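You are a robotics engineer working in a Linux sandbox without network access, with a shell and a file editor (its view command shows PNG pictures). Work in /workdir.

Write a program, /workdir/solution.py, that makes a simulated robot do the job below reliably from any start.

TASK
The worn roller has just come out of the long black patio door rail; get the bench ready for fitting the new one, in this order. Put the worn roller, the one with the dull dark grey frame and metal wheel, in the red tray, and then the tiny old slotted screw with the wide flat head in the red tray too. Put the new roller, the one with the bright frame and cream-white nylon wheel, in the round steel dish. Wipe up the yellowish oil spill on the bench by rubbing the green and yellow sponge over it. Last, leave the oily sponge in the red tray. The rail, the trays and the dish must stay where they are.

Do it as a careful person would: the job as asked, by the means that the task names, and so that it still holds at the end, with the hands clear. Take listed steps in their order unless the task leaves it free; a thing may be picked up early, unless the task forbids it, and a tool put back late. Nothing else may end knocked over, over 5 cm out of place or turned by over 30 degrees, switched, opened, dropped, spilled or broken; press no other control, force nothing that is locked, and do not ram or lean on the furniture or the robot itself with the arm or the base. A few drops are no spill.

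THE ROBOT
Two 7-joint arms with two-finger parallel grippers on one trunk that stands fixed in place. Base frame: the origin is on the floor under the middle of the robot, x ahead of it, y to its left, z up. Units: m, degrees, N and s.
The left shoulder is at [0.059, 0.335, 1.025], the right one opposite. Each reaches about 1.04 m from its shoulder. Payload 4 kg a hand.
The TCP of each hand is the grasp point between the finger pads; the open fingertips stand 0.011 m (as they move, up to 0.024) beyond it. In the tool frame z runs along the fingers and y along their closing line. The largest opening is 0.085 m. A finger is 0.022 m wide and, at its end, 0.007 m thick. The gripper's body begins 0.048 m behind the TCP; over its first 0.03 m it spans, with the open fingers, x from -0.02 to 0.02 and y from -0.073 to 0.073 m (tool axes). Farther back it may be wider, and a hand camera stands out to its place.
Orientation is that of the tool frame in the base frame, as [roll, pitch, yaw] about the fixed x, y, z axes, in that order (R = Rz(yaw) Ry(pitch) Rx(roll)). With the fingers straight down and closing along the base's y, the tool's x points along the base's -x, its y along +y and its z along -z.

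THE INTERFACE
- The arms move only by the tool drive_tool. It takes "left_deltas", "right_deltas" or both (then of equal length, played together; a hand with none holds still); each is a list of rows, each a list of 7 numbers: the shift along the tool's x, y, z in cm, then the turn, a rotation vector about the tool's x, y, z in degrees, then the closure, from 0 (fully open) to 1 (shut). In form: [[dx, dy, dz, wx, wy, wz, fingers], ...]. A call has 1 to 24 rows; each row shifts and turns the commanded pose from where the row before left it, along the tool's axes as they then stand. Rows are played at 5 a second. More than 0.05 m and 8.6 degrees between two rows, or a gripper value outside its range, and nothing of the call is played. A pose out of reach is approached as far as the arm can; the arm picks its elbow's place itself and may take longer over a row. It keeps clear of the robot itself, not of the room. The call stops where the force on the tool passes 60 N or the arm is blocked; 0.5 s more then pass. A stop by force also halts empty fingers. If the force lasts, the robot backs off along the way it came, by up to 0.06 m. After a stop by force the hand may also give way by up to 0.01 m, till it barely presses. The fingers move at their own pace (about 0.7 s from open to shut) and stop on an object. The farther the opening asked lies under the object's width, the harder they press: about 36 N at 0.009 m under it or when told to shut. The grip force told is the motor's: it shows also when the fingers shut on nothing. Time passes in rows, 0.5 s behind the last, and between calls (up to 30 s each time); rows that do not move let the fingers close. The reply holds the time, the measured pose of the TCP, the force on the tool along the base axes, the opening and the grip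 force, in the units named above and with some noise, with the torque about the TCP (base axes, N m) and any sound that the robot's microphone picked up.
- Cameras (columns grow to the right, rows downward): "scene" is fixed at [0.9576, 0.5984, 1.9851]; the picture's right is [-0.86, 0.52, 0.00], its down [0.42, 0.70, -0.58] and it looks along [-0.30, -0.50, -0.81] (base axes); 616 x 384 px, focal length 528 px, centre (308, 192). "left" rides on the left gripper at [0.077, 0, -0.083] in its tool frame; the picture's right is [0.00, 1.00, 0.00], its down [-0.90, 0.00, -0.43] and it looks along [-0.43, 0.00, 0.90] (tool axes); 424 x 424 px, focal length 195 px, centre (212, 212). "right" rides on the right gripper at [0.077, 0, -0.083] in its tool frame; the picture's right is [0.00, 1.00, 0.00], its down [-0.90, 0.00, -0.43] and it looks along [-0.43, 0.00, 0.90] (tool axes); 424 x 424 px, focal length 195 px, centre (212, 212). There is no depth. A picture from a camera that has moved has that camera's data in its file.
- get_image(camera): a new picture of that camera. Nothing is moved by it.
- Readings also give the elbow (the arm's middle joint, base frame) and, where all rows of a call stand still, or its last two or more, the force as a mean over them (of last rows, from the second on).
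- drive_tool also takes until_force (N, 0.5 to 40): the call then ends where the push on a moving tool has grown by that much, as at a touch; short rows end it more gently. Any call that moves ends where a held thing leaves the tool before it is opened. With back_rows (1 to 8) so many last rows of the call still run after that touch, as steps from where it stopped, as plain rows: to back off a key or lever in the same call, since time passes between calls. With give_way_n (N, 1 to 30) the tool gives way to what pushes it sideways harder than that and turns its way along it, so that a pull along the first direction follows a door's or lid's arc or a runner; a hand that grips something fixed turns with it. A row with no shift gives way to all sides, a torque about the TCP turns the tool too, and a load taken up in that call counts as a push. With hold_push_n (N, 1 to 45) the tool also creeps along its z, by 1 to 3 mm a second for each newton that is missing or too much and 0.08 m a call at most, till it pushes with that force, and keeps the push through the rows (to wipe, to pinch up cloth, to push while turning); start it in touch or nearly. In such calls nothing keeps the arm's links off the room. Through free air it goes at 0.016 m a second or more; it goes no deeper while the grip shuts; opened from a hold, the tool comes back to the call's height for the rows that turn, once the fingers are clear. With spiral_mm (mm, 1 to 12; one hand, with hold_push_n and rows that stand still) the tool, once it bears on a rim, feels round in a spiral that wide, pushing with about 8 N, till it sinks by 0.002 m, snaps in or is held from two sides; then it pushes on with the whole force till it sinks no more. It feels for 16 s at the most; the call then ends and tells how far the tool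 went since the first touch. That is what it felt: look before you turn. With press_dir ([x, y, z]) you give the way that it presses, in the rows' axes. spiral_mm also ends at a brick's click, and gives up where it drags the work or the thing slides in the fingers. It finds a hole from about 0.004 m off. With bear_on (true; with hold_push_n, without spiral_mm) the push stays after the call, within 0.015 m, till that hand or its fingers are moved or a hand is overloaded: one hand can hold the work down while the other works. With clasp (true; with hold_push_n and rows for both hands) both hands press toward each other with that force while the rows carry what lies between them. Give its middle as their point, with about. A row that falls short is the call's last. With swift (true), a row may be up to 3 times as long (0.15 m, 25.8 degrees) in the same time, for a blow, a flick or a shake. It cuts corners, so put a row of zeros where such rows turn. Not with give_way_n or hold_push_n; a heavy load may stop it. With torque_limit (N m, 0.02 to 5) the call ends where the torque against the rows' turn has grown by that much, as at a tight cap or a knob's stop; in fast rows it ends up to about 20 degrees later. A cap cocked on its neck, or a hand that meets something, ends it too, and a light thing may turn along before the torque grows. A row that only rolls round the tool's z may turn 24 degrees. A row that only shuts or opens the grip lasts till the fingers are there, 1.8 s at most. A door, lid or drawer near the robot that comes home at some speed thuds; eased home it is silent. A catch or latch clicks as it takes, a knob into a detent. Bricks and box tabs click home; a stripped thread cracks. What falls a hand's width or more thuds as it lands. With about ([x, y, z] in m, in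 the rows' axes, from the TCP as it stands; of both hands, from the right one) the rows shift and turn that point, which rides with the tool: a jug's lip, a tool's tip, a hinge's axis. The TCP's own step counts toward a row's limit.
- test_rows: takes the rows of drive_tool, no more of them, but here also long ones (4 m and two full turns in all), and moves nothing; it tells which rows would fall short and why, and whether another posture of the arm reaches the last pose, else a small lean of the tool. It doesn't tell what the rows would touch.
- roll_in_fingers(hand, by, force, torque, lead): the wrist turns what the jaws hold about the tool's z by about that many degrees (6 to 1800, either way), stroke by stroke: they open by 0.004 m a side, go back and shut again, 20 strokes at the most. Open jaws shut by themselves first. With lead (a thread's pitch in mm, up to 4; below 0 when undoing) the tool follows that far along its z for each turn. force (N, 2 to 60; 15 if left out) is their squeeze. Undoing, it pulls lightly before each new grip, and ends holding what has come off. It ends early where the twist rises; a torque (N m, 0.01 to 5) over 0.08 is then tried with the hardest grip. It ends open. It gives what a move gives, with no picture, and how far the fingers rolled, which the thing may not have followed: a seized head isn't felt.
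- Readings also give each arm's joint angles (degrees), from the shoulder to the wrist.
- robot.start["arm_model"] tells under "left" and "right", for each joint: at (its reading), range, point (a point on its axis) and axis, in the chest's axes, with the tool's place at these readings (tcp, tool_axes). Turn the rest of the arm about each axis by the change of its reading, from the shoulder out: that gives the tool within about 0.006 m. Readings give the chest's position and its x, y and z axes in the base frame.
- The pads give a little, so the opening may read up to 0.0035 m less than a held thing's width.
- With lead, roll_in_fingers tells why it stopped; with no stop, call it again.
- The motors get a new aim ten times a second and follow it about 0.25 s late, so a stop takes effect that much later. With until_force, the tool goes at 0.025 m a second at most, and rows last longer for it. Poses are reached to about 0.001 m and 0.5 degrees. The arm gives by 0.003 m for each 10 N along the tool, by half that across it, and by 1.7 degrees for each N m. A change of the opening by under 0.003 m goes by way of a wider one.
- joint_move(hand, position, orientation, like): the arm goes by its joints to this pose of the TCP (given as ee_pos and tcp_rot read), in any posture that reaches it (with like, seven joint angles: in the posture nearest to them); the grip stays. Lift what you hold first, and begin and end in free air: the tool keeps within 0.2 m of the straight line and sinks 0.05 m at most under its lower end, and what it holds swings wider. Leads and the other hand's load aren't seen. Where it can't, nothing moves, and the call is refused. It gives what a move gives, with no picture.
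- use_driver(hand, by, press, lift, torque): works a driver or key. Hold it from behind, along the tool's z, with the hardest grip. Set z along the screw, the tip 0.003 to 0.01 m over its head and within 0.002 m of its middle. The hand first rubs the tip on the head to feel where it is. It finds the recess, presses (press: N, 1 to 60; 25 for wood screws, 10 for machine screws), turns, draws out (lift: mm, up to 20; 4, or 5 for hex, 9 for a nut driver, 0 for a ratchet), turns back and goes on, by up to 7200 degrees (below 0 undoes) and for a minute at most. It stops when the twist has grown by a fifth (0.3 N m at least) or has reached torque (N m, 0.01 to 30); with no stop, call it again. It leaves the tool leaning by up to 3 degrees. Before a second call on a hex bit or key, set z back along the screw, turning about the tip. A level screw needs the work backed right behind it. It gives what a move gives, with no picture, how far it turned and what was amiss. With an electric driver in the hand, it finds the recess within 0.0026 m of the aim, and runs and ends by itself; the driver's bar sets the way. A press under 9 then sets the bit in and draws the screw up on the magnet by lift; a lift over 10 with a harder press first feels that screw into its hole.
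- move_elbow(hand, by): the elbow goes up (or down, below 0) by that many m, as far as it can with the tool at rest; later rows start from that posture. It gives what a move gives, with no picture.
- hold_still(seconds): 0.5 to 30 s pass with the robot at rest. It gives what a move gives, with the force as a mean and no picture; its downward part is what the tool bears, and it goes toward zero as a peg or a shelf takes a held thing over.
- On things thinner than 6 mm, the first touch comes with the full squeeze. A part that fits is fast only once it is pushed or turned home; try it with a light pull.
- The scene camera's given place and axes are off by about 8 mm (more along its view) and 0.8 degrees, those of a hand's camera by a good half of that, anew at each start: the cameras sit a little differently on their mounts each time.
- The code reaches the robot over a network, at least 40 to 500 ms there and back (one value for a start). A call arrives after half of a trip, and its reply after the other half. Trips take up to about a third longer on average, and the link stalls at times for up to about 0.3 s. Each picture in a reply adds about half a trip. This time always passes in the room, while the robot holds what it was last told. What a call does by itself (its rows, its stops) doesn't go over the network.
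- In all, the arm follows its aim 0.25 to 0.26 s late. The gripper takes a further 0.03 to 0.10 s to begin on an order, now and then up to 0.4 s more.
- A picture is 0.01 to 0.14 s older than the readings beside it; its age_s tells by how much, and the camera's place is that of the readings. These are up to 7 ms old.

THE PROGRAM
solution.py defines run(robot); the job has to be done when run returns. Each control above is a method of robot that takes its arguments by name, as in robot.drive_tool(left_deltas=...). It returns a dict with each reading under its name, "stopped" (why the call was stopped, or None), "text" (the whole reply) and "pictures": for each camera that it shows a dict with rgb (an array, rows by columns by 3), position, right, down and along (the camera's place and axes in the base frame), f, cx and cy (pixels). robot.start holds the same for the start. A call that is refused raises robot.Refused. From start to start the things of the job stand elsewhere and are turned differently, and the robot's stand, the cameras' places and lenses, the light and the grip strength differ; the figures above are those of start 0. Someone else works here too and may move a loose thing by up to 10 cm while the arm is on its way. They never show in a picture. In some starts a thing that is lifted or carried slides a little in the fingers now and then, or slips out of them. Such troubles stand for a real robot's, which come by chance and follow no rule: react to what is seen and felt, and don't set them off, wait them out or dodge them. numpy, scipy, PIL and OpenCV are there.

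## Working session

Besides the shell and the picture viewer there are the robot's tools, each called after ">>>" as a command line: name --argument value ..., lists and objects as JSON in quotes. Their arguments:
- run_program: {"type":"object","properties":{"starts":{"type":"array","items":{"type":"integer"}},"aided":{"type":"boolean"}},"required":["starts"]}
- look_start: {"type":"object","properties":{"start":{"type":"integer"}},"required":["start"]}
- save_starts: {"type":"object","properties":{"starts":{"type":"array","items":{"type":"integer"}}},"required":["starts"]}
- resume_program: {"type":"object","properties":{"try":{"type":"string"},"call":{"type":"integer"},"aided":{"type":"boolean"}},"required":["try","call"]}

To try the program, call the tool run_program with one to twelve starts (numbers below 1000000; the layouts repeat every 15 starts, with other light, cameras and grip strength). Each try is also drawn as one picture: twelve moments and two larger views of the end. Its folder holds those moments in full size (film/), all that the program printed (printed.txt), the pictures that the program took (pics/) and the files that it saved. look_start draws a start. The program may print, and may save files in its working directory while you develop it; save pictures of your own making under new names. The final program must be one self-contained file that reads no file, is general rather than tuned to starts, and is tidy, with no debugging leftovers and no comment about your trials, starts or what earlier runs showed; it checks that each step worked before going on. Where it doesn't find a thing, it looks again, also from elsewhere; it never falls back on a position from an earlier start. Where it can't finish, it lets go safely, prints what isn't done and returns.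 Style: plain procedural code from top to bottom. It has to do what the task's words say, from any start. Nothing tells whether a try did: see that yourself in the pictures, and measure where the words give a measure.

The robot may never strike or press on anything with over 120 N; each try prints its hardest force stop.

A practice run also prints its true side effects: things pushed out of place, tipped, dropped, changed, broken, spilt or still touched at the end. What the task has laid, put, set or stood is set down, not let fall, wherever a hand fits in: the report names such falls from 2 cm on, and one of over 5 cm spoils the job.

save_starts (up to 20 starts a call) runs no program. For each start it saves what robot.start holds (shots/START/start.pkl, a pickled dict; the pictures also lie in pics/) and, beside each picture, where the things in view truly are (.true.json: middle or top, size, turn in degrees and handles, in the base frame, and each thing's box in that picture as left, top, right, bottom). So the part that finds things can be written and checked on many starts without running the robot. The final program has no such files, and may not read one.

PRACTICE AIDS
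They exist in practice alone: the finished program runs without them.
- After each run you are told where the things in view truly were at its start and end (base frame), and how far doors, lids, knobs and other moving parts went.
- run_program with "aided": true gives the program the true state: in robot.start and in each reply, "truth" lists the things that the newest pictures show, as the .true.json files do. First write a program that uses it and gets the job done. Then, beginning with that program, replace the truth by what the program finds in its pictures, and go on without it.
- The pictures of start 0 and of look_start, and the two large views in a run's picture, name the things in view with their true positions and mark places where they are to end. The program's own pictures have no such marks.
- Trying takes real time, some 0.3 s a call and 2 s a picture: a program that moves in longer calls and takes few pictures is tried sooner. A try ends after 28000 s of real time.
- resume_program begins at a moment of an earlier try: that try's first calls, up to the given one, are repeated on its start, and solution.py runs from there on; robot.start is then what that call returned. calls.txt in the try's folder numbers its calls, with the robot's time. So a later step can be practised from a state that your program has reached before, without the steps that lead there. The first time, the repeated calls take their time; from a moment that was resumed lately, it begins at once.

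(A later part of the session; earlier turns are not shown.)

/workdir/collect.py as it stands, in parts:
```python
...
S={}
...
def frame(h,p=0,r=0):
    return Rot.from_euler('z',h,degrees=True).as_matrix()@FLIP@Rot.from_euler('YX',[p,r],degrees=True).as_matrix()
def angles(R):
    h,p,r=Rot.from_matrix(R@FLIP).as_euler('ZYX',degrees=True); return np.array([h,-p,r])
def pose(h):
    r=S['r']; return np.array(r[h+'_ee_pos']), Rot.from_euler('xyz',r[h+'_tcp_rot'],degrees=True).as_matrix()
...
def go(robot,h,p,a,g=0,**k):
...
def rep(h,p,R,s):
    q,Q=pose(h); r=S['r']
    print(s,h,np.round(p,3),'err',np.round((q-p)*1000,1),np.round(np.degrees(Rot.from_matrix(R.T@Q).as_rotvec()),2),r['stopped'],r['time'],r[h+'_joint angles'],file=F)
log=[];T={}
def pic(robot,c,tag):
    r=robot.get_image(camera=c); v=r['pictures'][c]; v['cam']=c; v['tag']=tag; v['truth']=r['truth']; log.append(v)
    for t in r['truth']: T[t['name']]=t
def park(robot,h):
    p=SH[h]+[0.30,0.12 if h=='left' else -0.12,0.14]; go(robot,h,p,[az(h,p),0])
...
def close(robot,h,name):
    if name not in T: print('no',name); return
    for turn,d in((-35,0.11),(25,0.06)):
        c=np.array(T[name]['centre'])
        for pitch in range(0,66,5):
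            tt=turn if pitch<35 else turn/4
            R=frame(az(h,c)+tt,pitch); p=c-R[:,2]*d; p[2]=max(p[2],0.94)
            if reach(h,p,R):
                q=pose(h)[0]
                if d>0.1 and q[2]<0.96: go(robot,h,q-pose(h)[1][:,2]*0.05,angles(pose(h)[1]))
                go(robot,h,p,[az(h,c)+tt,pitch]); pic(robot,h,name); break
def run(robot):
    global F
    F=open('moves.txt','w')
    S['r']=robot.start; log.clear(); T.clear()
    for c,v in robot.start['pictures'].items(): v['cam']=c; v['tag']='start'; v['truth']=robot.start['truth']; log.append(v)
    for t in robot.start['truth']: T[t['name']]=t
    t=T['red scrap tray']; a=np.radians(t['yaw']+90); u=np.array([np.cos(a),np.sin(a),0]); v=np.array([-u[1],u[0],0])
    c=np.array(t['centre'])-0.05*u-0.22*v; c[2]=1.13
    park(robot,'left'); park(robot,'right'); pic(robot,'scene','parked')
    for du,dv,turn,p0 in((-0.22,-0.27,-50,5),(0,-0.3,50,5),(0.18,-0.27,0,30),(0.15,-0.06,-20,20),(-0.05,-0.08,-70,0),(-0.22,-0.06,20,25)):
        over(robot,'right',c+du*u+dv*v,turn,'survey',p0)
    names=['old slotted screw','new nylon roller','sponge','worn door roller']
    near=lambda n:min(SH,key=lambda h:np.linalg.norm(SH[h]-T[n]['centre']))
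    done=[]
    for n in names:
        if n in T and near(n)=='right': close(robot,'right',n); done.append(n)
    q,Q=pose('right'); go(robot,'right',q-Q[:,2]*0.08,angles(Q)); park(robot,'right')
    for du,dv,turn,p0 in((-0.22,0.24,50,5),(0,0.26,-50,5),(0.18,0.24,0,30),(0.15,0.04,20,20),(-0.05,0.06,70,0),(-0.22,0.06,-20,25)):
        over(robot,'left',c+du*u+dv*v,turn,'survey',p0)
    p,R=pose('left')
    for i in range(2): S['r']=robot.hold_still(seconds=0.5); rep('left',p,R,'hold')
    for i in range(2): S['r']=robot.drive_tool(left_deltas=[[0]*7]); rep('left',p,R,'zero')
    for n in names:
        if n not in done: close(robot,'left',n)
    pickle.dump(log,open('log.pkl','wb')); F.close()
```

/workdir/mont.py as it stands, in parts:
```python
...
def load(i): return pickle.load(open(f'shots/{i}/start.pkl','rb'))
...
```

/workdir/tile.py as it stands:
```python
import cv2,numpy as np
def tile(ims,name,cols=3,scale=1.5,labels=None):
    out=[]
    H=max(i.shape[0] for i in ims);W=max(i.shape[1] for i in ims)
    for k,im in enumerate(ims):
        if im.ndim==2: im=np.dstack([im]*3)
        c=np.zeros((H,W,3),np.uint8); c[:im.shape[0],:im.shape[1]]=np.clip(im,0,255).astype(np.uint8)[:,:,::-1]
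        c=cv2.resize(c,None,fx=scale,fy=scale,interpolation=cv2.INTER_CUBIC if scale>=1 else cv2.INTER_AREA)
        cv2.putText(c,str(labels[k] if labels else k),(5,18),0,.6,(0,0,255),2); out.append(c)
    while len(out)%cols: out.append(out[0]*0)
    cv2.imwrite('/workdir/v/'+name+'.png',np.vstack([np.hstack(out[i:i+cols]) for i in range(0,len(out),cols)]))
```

View /workdir/v/a.png

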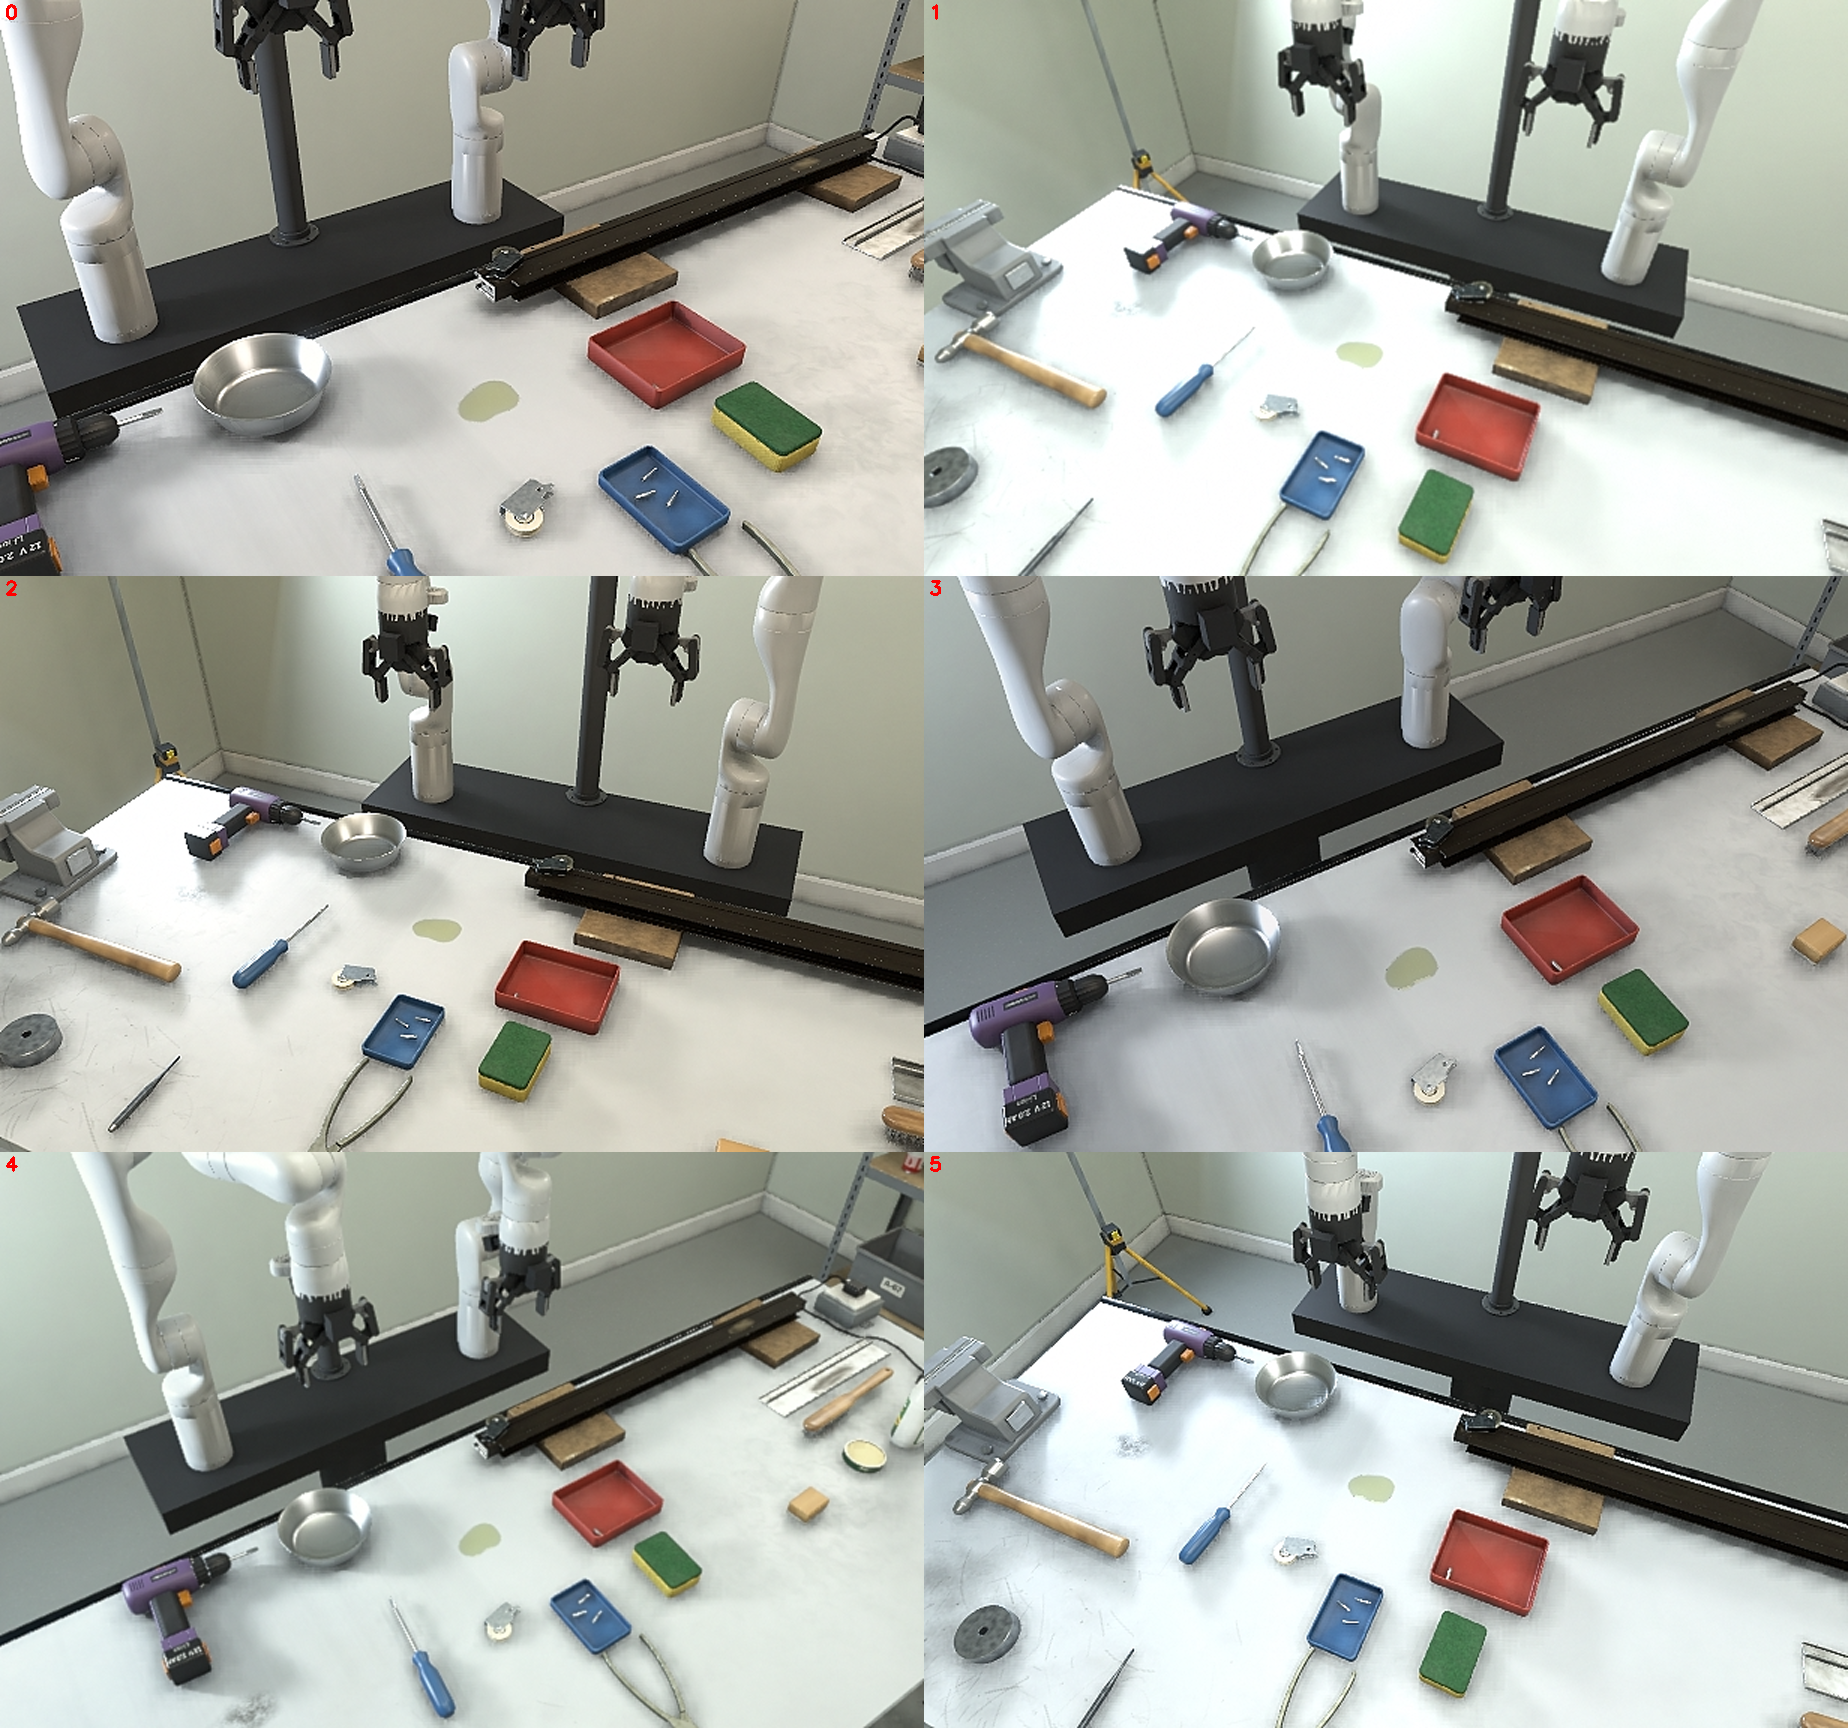

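```bash
cd /workdir; cat runs/005_start13/moves.txt | awk 'NR%3==1'; python3 -c "
import pickle;from tile import *
L=pickle.load(open('runs/005_start13/log.pkl','rb'))
tile([v['rgb'][120:380,50:374] for v in L if v['tag']=='low'],'a',2,2.2)
"
```

```text
go 27 left [0.359 0.455 1.165] err [-0.3 -0.7 -2. ] [ 0.  -0.1  0. ] None 6.5 [-3.5, 1.0, 20.0, 84.1, -0.3, 95.0, 1.6]
go 4 left [0.598 0.083 0.89 ] err [-1.8  1.5 -0.6] [-0.17 -0.    0.1 ] None 18.1 [18.6, 61.1, -8.6, 37.6, 0.2, 98.0, -23.8]
go 7 left [ 0.568 -0.017  0.89 ] err [-0.  -0.6 -0.6] [ 0.2  0.2 -0. ] None 22.6 [36.7, 74.8, 1.6, 6.9, 3.7, 117.5, 15.2]
go 4 left [ 0.478 -0.047  0.89 ] err [-0.9 -0.8 -2. ] [-0.07 -0.   -0.19] None 26.9 [50.0, 53.7, 2.4, 53.9, 11.2, 87.7, 39.5]
go 4 left [0.368 0.023 0.89 ] err [-2.9  0.8  1.1] [-0.33  0.1  -0.09] None 32.2 [53.2, 27.6, -8.1, 106.2, 31.0, 51.3, 68.7]
```

View /workdir/v/a.png

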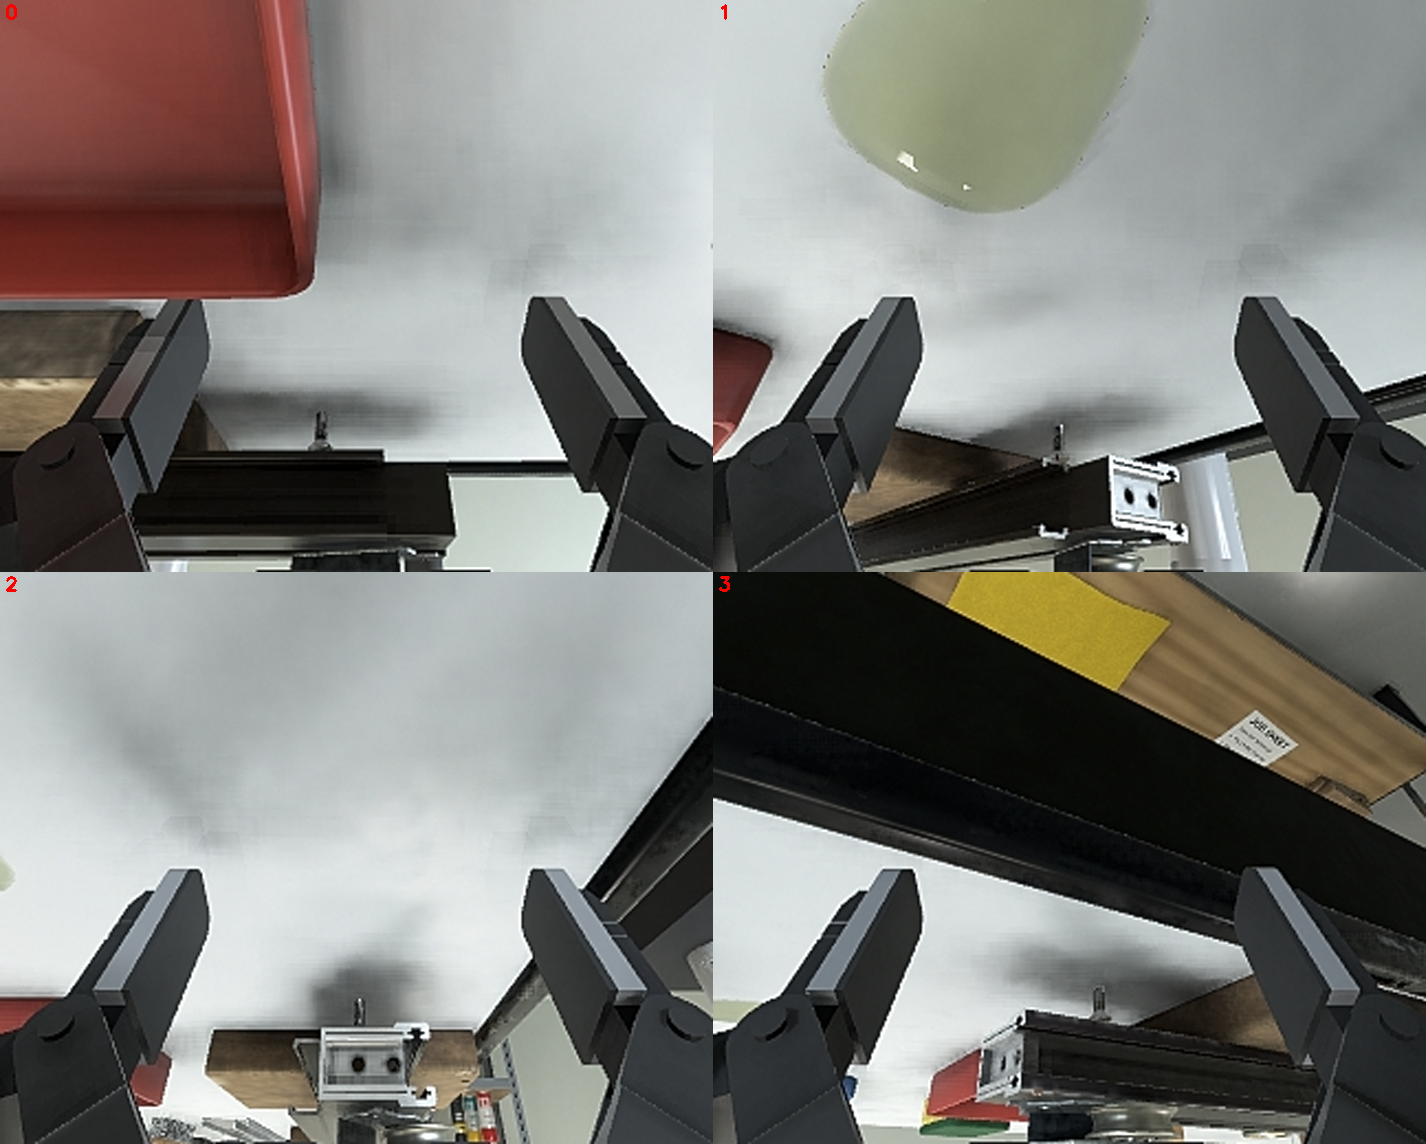

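```bash
cd /workdir; python3 - <<'E'
s=open('collect.py').read()
i=s.index("    t=T['red scrap tray']; a=")
s=s[:i]+'''
    park(robot,'left'); park(robot,'right')
    h='right'
    go(robot,h,[0.5,-0.2,1.05],[0,0]);go(robot,h,[0.5,-0.2,1.05],[0,0]);go(robot,h,[0.5,-0.2,1.05],[0,0]);go(robot,h,[0.5,-0.2,1.05],[0,0])
    p,R=pose(h)
    for k in range(3):
        for d in ([4,0,0],[0,4,0],[-4,-4*0,0],[0,-4,0]):
            S['r']=robot.drive_tool(right_deltas=[d+[0,0,0,0]]*2) if k<2 else robot.drive_tool(right_deltas=[[x*f for x in d]+[0,0,0,0] for f in(.3,.7,.6,.3,.08,.02)]); p=p+R@np.array(d)*0.02; rep(h,p,R,'sq')
    for k in range(5):
        S['r']=robot.drive_tool(right_deltas=[[0,0.05,0,0,0,0,0]]); p=p+R[:,1]*0.0005; rep(h,p,R,'tiny')
    a=[90,0,-64]; R=frame(*a)
    lowy=-np.sign(R[2,1]); corner=R@[0,lowy*0.0507,0.011]
    def at(x,y,z,**k): go(robot,h,np.array([x,y,z])-corner,a,**k); print(S['r']['right_wrist_force'],file=F)
    at(0.42,0.132,0.97); at(0.42,0.132,0.87); at(0.42,0.132,0.867); pic(robot,h,'low')
    at(0.42,0.132,0.855,until_force=3); z=(pose(h)[0]+corner)[2]; print('touch',z)
    at(0.42,0.132,0.8612);at(0.42,0.132,0.8612)
    at(0.49,0.132,0.8612,until_force=3); x=(pose(h)[0]+corner)[0]; print('in to',x); pic(robot,h,'low')
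    x-=0.002
    for y in (0.132,0.11,0.09,0.06,0.02):
        at(x,y,0.8612,until_force=8); pic(robot,h,'low'); print(T.get('old slotted screw'))
    pic(robot,'scene','low')
    pickle.dump(log,open('log.pkl','wb')); F.close()
'''
open('solution.py','w').write(s)
E
```

```text
(no output)
```

>>> run_program --starts '[13]' --aided true

```text
start 13: the program ran to its end; ended at 57 s after 45 calls; force stops 0; side effects: sponge was laid on the spill, not wiped over it; picture: runs/006_start13/film.png
truly, at the start (base frame, m): worn door roller middle [0.468, 0.083, 0.918], turned -70.0 degrees; red scrap tray middle [0.68, 0.17, 0.875], turned -90.0 degrees; new nylon roller middle [0.766, -0.104, 0.867], turned 102.0 degrees; parts dish middle [0.482, -0.257, 0.882], turned -159.0 degrees; sponge middle [0.83, 0.163, 0.876]; worn wheel at the rail's vice end middle [0.452, 0.099, 0.918], turned to 0.0 degrees (shut 0.0, open 360.0); deck board offcut middle [0.488, 0.234, 0.872], turned -90.0 degrees; driver chuck middle [0.453, -0.429, 0.885], turned to -0.0 degrees (shut 0.0, open 360.0); torque collar middle [0.451, -0.456, 0.885], turned to 80.0 degrees (shut 0.0, open 240.0); driver trigger middle [0.489, -0.494, 0.885], slid to -0.0 (shut 0.0, open 0.008); direction switch middle [0.419, -0.506, 0.885], slid to 0.014 (shut 0.0, open 0.014); cordless driver middle [0.499, -0.52, 0.885], turned 86.0 degrees; orange front battery latch middle [0.593, -0.498, 0.885], turned to -0.0 degrees (shut 0.0, open 7.0); nylon roller wheel middle [0.78, -0.123, 0.867], turned to -0.0 degrees (shut 0.0, open 360.0)
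truly, at the end (base frame, m): worn door roller middle [0.468, 0.083, 0.918], turned -70.0 degrees; red scrap tray middle [0.68, 0.17, 0.875], turned -90.0 degrees; old slotted screw middle [0.478, 0.104, 0.868], turned 134.0 degrees; new nylon roller middle [0.766, -0.104, 0.867], turned 102.0 degrees; parts dish middle [0.482, -0.257, 0.882], turned -159.0 degrees; sponge middle [0.83, 0.163, 0.876]; worn wheel at the rail's vice end middle [0.452, 0.099, 0.918], turned to 0.0 degrees (shut 0.0, open 360.0); deck board offcut middle [0.488, 0.234, 0.872], turned -90.0 degrees; patio door rail middle [0.479, 0.47, 0.898], turned -90.0 degrees; new hollow rivet middle [0.806, 0.018, 0.866], turned -172.0 degrees; nylon roller wheel middle [0.78, -0.123, 0.867], turned to -0.0 degrees (shut 0.0, open 360.0); new hollow rivet middle [0.823, -0.005, 0.866], turned 166.0 degrees; blue parts tray middle [0.835, 0.005, 0.868], turned 0.0 degrees; new hollow rivet middle [0.841, 0.014, 0.866], turned -160.0 degrees; driver chuck middle [0.453, -0.429, 0.885], turned to -0.0 degrees (shut 0.0, open 360.0)
truly, parts that move: worn wheel at the rail's vice end turns from 0 (shut) to 360 (open) degrees: 0 at the start, 0 to 0 on the way, 0 at the end; driver chuck turns from 0 (shut) to 360 (open) degrees: -0 at the start, -0 to -0 on the way, -0 at the end; torque collar turns from 0 (shut) to 240 (open) degrees: 80 at the start, 80 to 80 on the way, 80 at the end; driver trigger slides from 0 (shut) to 8 (open) mm: -0 at the start, -0 to -0 on the way, -0 at the end; direction switch slides from 0 (shut) to 14 (open) mm: 14 at the start, 14 to 14 on the way, 14 at the end; orange front battery latch turns from 0 (shut) to 7 (open) degrees: -0 at the start, -0 to -0 on the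 way, -0 at the end; nylon roller wheel turns from 0 (shut) to 360 (open) degrees: -0 at the start, -0 to -0 on the way, -0 at the end
touch 0.8615090592379524
in to 0.42106131736708463
{'name': 'old slotted screw', 'centre': [0.478, 0.104, 0.868], 'size': [0.012, 0.012, 0.016], 'yaw': 134.0, 'tilt': 0, 'foot_top_z': [0.86, 0.876]}
{'name': 'old slotted screw', 'centre': [0.478, 0.104, 0.868], 'size': [0.012, 0.012, 0.016], 'yaw': 134.0, 'tilt': 0, 'foot_top_z': [0.86, 0.876]}
{'name': 'old slotted screw', 'centre': [0.478, 0.104, 0.868], 'size': [0.012, 0.012, 0.016], 'yaw': 134.0, 'tilt': 0, 'foot_top_z': [0.86, 0.876]}
{'name': 'old slotted screw', 'centre': [0.478, 0.104, 0.868], 'size': [0.012, 0.012, 0.016], 'yaw': 134.0, 'tilt': 0, 'foot_top_z': [0.86, 0.876]}
{'name': 'old slotted screw', 'centre': [0.478, 0.104, 0.868], 'size': [0.012, 0.012, 0.016], 'yaw': 134.0, 'tilt': 0, 'foot_top_z': [0.86, 0.876]}
```

```bash
cd /workdir; D=$(ls -d runs/* | tail -1); cat $D/moves.txt | cut -c1-150; python3 -c "
import pickle;from tile import *
L=pickle.load(open('$D/log.pkl','rb'))
tile([v['rgb'][:,:424] for v in L if v['tag']=='low'],'a',4,1)
"
```

```text
go 27 left [0.359 0.455 1.165] err [-0.3 -0.7 -2. ] [ 0.  -0.1  0. ] None 6.5 [-3.5, 1.0, 20.0, 84.1, -0.3, 95.0, 1.6]
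go 27 right [ 0.359 -0.455  1.165] err [ 0.2  0.2 -1.2] [-0.2  0.2 -0.1] None 13.0 [-22.7, 1.4, 0.0, 83.5, 0.2, 95.0, 1.0]
go 9 right [ 0.5  -0.2   1.05] err [-1.7 -1.1  0.1] [ 0.5 -0.2  0.2] None 15.4 [5.1, 21.7, -16.1, 79.7, 5.5, 79.5, -21.4]
go 2 right [ 0.5  -0.2   1.05] err [0.4 0.  1.7] [-0.1  0.2 -0.2] None 16.3 [5.7, 21.8, -16.1, 79.3, 6.2, 79.6, -21.6]
go 2 right [ 0.5  -0.2   1.05] err [ 0.4  0.  -0.7] [-0.1  0.2 -0.2] None 17.3 [5.6, 21.9, -16.1, 79.6, 6.2, 79.3, -21.6]
go 2 right [ 0.5  -0.2   1.05] err [-0.6  0.3  0.5] [ 0.  -0.3  0.3] None 18.2 [5.6, 22.0, -16.0, 79.1, 5.9, 80.0, -21.9]
sq right [ 0.579 -0.2    1.05 ] err [ 1.9  1.3 -2.1] [ 0.1 -0.2  0. ] None 19.2 [5.7, 33.7, -16.3, 61.0, 8.7, 86.9, -20.3]
sq right [ 0.579 -0.28   1.05 ] err [ 3.   0.  -0.2] [ 0.2 -0.  -0.1] None 20.1 [-3.1, 31.4, -15.6, 64.4, 7.8, 85.4, -11.2]
sq right [ 0.499 -0.28   1.05 ] err [ 1.8 -1.1 -2.4] [-0.   0.2  0. ] None 21.1 [-5.2, 20.0, -16.4, 82.6, 5.6, 78.4, -11.7]
sq right [ 0.499 -0.2    1.05 ] err [ 3.3 -1.5 -1.4] [-0.1 -0.   0.1] None 22.1 [4.5, 22.7, -17.7, 78.6, 6.8, 80.1, -22.5]
sq right [ 0.579 -0.2    1.05 ] err [ 1.1  0.6 -1.1] [ 0.1 -0.1  0. ] None 23.0 [5.8, 33.5, -15.9, 61.1, 8.5, 86.9, -20.0]
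sq right [ 0.579 -0.28   1.05 ] err [ 1.4  3.2 -0.3] [ 0.2 -0.  -0.1] None 24.0 [-3.7, 31.4, -17.3, 64.7, 8.6, 85.4, -12.1]
sq right [ 0.499 -0.28   1.05 ] err [ 0.3  0.9 -0.7] [0.  0.2 0.1] None 24.9 [-6.1, 19.9, -18.1, 82.6, 6.2, 78.6, -12.6]
sq right [ 0.499 -0.2    1.05 ] err [3.3 4.6 0.9] [-0.1 -0.   0.1] None 25.9 [4.3, 23.0, -19.3, 77.9, 7.5, 80.7, -23.8]
sq right [ 0.579 -0.2    1.05 ] err [ 2.4  1.2 -0.2] [ 0. -0. -0.] None 27.6 [5.3, 33.7, -17.3, 60.7, 9.4, 87.1, -20.7]
sq right [ 0.579 -0.28   1.05 ] err [1.4 1.2 0.5] [ 0.1 -0.  -0. ] None 29.4 [-3.4, 31.3, -16.6, 64.6, 8.4, 85.5, -11.9]
sq right [ 0.499 -0.28   1.05 ] err [1.9 0.9 0.2] [0. 0. 0.] None 31.1 [-5.6, 20.2, -17.5, 81.9, 6.0, 79.1, -12.3]
sq right [ 0.499 -0.2    1.05 ] err [ 0.7  2.1 -2.1] [0. 0. 0.] None 32.9 [2.9, 22.8, -20.7, 79.0, 7.8, 79.9, -23.8]
tiny right [ 0.499 -0.2    1.05 ] err [ 0.6  1.4 -1.1] [0. 0. 0.] None 33.6 [2.8, 22.6, -20.6, 79.0, 7.8, 80.0, -23.7]
tiny right [ 0.499 -0.201  1.05 ] err [ 0.1  0.8 -0.5] [0. 0. 0.] None 34.4 [2.7, 22.6, -20.6, 79.0, 7.7, 80.1, -23.5]
tiny right [ 0.499 -0.201  1.05 ] err [ 0.1  1.4 -0.2] [0. 0. 0.] None 35.2 [2.7, 22.6, -20.6, 79.0, 7.7, 80.1, -23.5]
tiny right [ 0.499 -0.202  1.05 ] err [ 0.9  0.1 -0.3] [0. 0. 0.] None 35.9 [2.5, 22.6, -20.6, 78.9, 7.7, 80.1, -23.3]
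tiny right [ 0.499 -0.202  1.05 ] err [ 0.9  0.8 -0.4] [0. 0. 0.] None 36.6 [2.5, 22.6, -20.6, 79.0, 7.7, 80.1, -23.3]
go 21 right [0.432 0.132 1.02 ] err [ 0.7  0.  -1.7] [-0.2  -0.13 -0.05] None 41.4 [64.5, 37.4, -21.4, 97.3, 85.2, 75.7, -39.4]
[0.5, 1.1, -0.4]
go 4 right [0.432 0.132 0.92 ] err [-2.3  0.   0.1] [0.3  0.22 0.  ] None 42.8 [65.8, 47.4, -19.7, 101.2, 91.5, 74.5, -53.4]
[-0.4, -1.0, 0.2]
go 2 right [0.432 0.132 0.917] err [ 0.2  0.  -0.4] [-0.1  -0.27  0.13] None 43.7 [66.0, 48.2, -19.3, 100.7, 91.6, 74.9, -53.8]
[0.1, 0.5, 0.1]
go 2 right [0.432 0.132 0.905] err [ 0.6 -0.1  6.5] [-0.1   0.18 -0.09] stopped in row 2 (right hand): the force on the tool changed by as much as was
[0.0, -0.1, -0.2]
go 2 right [0.432 0.132 0.912] err [-0.3  0.1  0.6] [-0.2   0.14 -0.18] None 46.0 [66.1, 48.6, -19.1, 101.2, 92.4, 74.6, -54.6]
[1.4, -0.2, 1.3]
go 2 right [0.432 0.132 0.912] err [0.2 0.8 0.3] [-0.1  -0.22 -0.  ] None 46.9 [66.2, 48.8, -19.1, 100.5, 91.9, 74.8, -54.1]
[1.5, -0.6, 2.9]
go 3 right [0.502 0.132 0.912] err [-68.9   0.5  -0.2] [-0.2  -0.31  0.04] stopped in row 1 (right hand): the force on the tool changed by as much as 
[0.9, -0.8, 3.4]
go 2 right [0.431 0.132 0.912] err [0.7 0.3 0.3] [0.2  0.22 0.  ] None 49.0 [66.0, 48.5, -19.2, 101.1, 92.2, 74.3, -54.5]
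[2.2, 0.4, 2.5]
go 2 right [0.431 0.11  0.912] err [-1.2 -1.   0.7] [0.3  0.04 0.31] None 50.7 [65.2, 46.8, -19.2, 105.7, 92.8, 73.8, -57.6]
[-0.3, 1.2, 2.6]
go 2 right [0.431 0.09  0.912] err [-0.5  0.  -1. ] [ 0.2  -0.22 -0.  ] None 52.3 [64.6, 45.9, -18.9, 109.1, 93.7, 73.6, -59.8]
[-0.3, 1.8, 3.1]
go 2 right [0.431 0.06  0.912] err [ 0.2  0.6 -1. ] [-0.2   0.22  0.  ] None 54.3 [63.5, 44.2, -18.5, 115.3, 96.3, 73.0, -64.6]
[0.3, 2.1, 3.5]
go 3 right [0.431 0.02  0.912] err [ 0.5 -0.6  2.8] [-0.3  -0.14  0.18] None 56.8 [61.8, 41.6, -18.3, 122.4, 98.3, 72.7, -69.3]
[1.1, 0.7, -0.9]
```

```bash
cd /workdir; python3 - <<'E'
s=open('collect.py').read()
i=s.index("    t=T['red scrap tray']; a=")
s=s[:i]+'''
    park(robot,'left'); park(robot,'right')
    h='right'
    go(robot,h,[0.5,-0.05,1.0],[0,0])
    for a,g,c in(([0,0,0],0,[0,0,0.011]),([0,0,0],1,[0,0,0.024]),([0,45,0],0.6,[-0.011,0,0.0235]),([0,65,0],0.3,[-0.011,0,0.019]),([0,70,0],0.3,[-0.011,0,0.019]),([0,80,0],0.3,[-0.011,0,0.019]),([90,0,-50],0,None),([90,0,-60],0,None),([90,0,-70],0,None)):
        R=frame(*a)
        if c is None: c=[0,-np.sign(R[2,1])*0.0507,0.011]
        corner=R@c
        q=pose(h)[0]; q[2]=0.98; go(robot,h,q,angles(pose(h)[1]),g)
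        go(robot,h,np.array([0.63,-0.07,0.97])-corner,a,g); go(robot,h,np.array([0.63,-0.07,0.90])-corner,a,g)
        go(robot,h,np.array([0.63,-0.07,0.85])-corner,a,g,until_force=3); print(a,g,S['r']['right_width'],'touch',(pose(h)[0]+corner)[2],S['r']['right_wrist_force'])
    print(S['r']['text'][:300])
    q=pose(h)[0]; q[2]=1.03; go(robot,h,q,angles(pose(h)[1]))
    a=[90,0,-62]; R=frame(*a)
    lowy=-np.sign(R[2,1]); corner=R@[0,lowy*0.0507,0.011]
    def at(x,y,z,**k): go(robot,h,np.array([x,y,z])-corner,a,**k); print(S['r']['right_wrist_force'],file=F)
    at(0.42,0.132,0.97); at(0.42,0.132,0.87); at(0.42,0.132,0.863)
    at(0.49,0.132,0.862,until_force=5); x=(pose(h)[0]+corner); print('in to',x,S['r']['right_wrist_force']); pic(robot,h,'low')
    x=x[0]-0.001
    for y in (0.132,0.11,0.09,0.06,0.02):
        at(x,y,0.8615,until_force=8); pic(robot,h,'low'); print(T.get('old slotted screw'))
    pic(robot,'scene','low')
    pickle.dump(log,open('log.pkl','wb')); F.close()
'''
open('solution.py','w').write(s)
E
```

```text
(no output)
```

>>> run_program --starts '[13]' --aided true

```text
start 13: the program ran to its end; ended at 100 s after 59 calls; force stops 0; side effects: sponge was laid on the spill, not wiped over it; picture: runs/007_start13/film.png
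truly, at the start (base frame, m): worn door roller middle [0.468, 0.083, 0.918], turned -70.0 degrees; red scrap tray middle [0.68, 0.17, 0.875], turned -90.0 degrees; new nylon roller middle [0.766, -0.104, 0.867], turned 102.0 degrees; parts dish middle [0.482, -0.257, 0.882], turned -159.0 degrees; sponge middle [0.83, 0.163, 0.876]; worn wheel at the rail's vice end middle [0.452, 0.099, 0.918], turned to 0.0 degrees (shut 0.0, open 360.0); deck board offcut middle [0.488, 0.234, 0.872], turned -90.0 degrees; driver chuck middle [0.453, -0.429, 0.885], turned to -0.0 degrees (shut 0.0, open 360.0); torque collar middle [0.451, -0.456, 0.885], turned to 80.0 degrees (shut 0.0, open 240.0); driver trigger middle [0.489, -0.494, 0.885], slid to -0.0 (shut 0.0, open 0.008); direction switch middle [0.419, -0.506, 0.885], slid to 0.014 (shut 0.0, open 0.014); cordless driver middle [0.499, -0.52, 0.885], turned 86.0 degrees; orange front battery latch middle [0.593, -0.498, 0.885], turned to -0.0 degrees (shut 0.0, open 7.0); nylon roller wheel middle [0.78, -0.123, 0.867], turned to -0.0 degrees (shut 0.0, open 360.0)
truly, at the end (base frame, m): worn door roller middle [0.496, 0.074, 0.918], turned -49.0 degrees; red scrap tray middle [0.68, 0.17, 0.875], turned -90.0 degrees; old slotted screw middle [0.472, 0.019, 0.864], turned 160.0 degrees; new nylon roller middle [0.766, -0.104, 0.867], turned 102.0 degrees; parts dish middle [0.482, -0.257, 0.882], turned -159.0 degrees; sponge middle [0.83, 0.163, 0.876]; worn wheel at the rail's vice end middle [0.475, 0.083, 0.918], turned to 11.2 degrees (shut 0.0, open 360.0); deck board offcut middle [0.488, 0.234, 0.872], turned -90.0 degrees; old hollow rivet middle [0.72, 0.12, 0.866], turned -90.0 degrees; patio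 door rail middle [0.487, 0.468, 0.898], turned -89.0 degrees; new hollow rivet middle [0.806, 0.018, 0.866], turned -172.0 degrees; nylon roller wheel middle [0.78, -0.123, 0.867], turned to -0.0 degrees (shut 0.0, open 360.0); new hollow rivet middle [0.823, -0.005, 0.866], turned 166.0 degrees; blue parts tray middle [0.835, 0.005, 0.868], turned 0.0 degrees; new hollow rivet middle [0.841, 0.014, 0.866], turned -160.0 degrees; flat screwdriver middle [0.751, -0.245, 0.873], turned 173.0 degrees
truly, parts that move: worn wheel at the rail's vice end turns from 0 (shut) to 360 (open) degrees: 0 at the start, 0 to 11.2 on the way, 11.2 at the end; driver chuck turns from 0 (shut) to 360 (open) degrees: -0 at the start, -0 to -0 on the way, -0 at the end; torque collar turns from 0 (shut) to 240 (open) degrees: 80 at the start, 80 to 80 on the way, 80 at the end; driver trigger slides from 0 (shut) to 8 (open) mm: -0 at the start, -0 to -0 on the way, -0 at the end; direction switch slides from 0 (shut) to 14 (open) mm: 14 at the start, 14 to 14 on the way, 14 at the end; orange front battery latch turns from 0 (shut) to 7 (open) degrees: -0 at the start, -0 to -0 on the way, -0 at the end; nylon roller wheel turns from 0 (shut) to 360 (open) degrees: -0 at the start, -0 to -0 on the way, -0 at the end; pliers handle turns from 0 (shut) to 26 (open) degrees: 11 at the start, 11 to 11 on the way, 11 at the end
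[0, 0, 0] 0 0.0849 touch 0.8599 [0.3, -0.7, 1.9]
[0, 0, 0] 1 0.0 touch 0.8598 [-0.6, 0.3, 1.4]
[0, 45, 0] 0.6 0.0339 touch 0.8597048160490641 [0.0, -0.4, -0.9]
[0, 65, 0] 0.3 0.0599 touch 0.8600008673695235 [0.3, 0.2, 0.6]
[0, 70, 0] 0.3 0.0599 touch 0.8644649984481673 [-0.1, 0.3, 0.2]
[0, 80, 0] 0.3 0.0599 touch 0.883267799341194 [0.0, -0.1, 1.0]
[90, 0, -50] 0 0.0849 touch 0.8584908830273159 [-0.6, -0.9, 0.9]
[90, 0, -60] 0 0.0849 touch 0.859792512028129 [-1.0, -0.2, 1.5]
[90, 0, -70] 0 0.0849 touch 0.8649953625495721 [0.4, -0.1, 0.3]
time: 79.0
left_ee_pos: [0.3594, 0.4538, 1.1626]
left_tcp_rot: [-179.9, 0.1, 21.7]
left_wrist_force: [0.7, 0.2, -0.3]
left_wrist_torque: [0.01, 0.04, -0.02]
left_width: 0.085
left_grasp_force: 0.2
left_joint angles: [-3.4, 1.0, 19.9, 84.2, -0.3, 94.9, 1.6]
left_elbow: [0.0686, 0.3377, 1.445]
right_e
in to [0.49061022 0.1304     0.86117037] [-0.2, 1.1, -1.9]
None
None
None
None
{'name': 'old slotted screw', 'centre': [0.472, 0.019, 0.864], 'size': [0.012, 0.012, 0.016], 'yaw': 160.0, 'tilt': 79, 'foot_top_z': [0.855, 0.874]}
```

```bash
cd /workdir; python3 - <<'E'
s=open('collect.py').read()
s=s.replace("((-0.22,-0.27,-50,5),(0,-0.3,50,5),(0.18,-0.27,0,30),(0.15,-0.06,-20,20),(-0.05,-0.08,-70,0),(-0.22,-0.06,20,25))","((-0.2,-0.25,-45,25),(0.02,-0.28,45,15),(0.2,-0.2,0,30),(0,-0.05,-60,15),(-0.2,-0.04,10,35))")
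s=s.replace("((-0.22,0.24,50,5),(0,0.26,-50,5),(0.18,0.24,0,30),(0.15,0.04,20,20),(-0.05,0.06,70,0),(-0.22,0.06,-20,25))","((-0.22,0.2,45,25),(0,0.24,-45,15),(0.2,0.16,0,30),(0,0.05,60,15),(-0.2,0.04,-10,35))")
s=s.replace("    for i in range(2): S['r']=robot.hold_still(seconds=0.5); rep('left',p,R,'hold')\n","").replace("    for i in range(2): S['r']=robot.drive_tool(left_deltas=[[0]*7]); rep('left',p,R,'zero')\n","")
s=s.replace("for turn,d in((-35,0.11),(25,0.06))","for turn,d in((-35,0.11),(25,0.04))").replace("p[2]=max(p[2],0.94)","p[2]=max(p[2],0.93)")
open('collect.py','w').write(s); open('solution.py','w').write(s)
E
```

```text
(no output)
```

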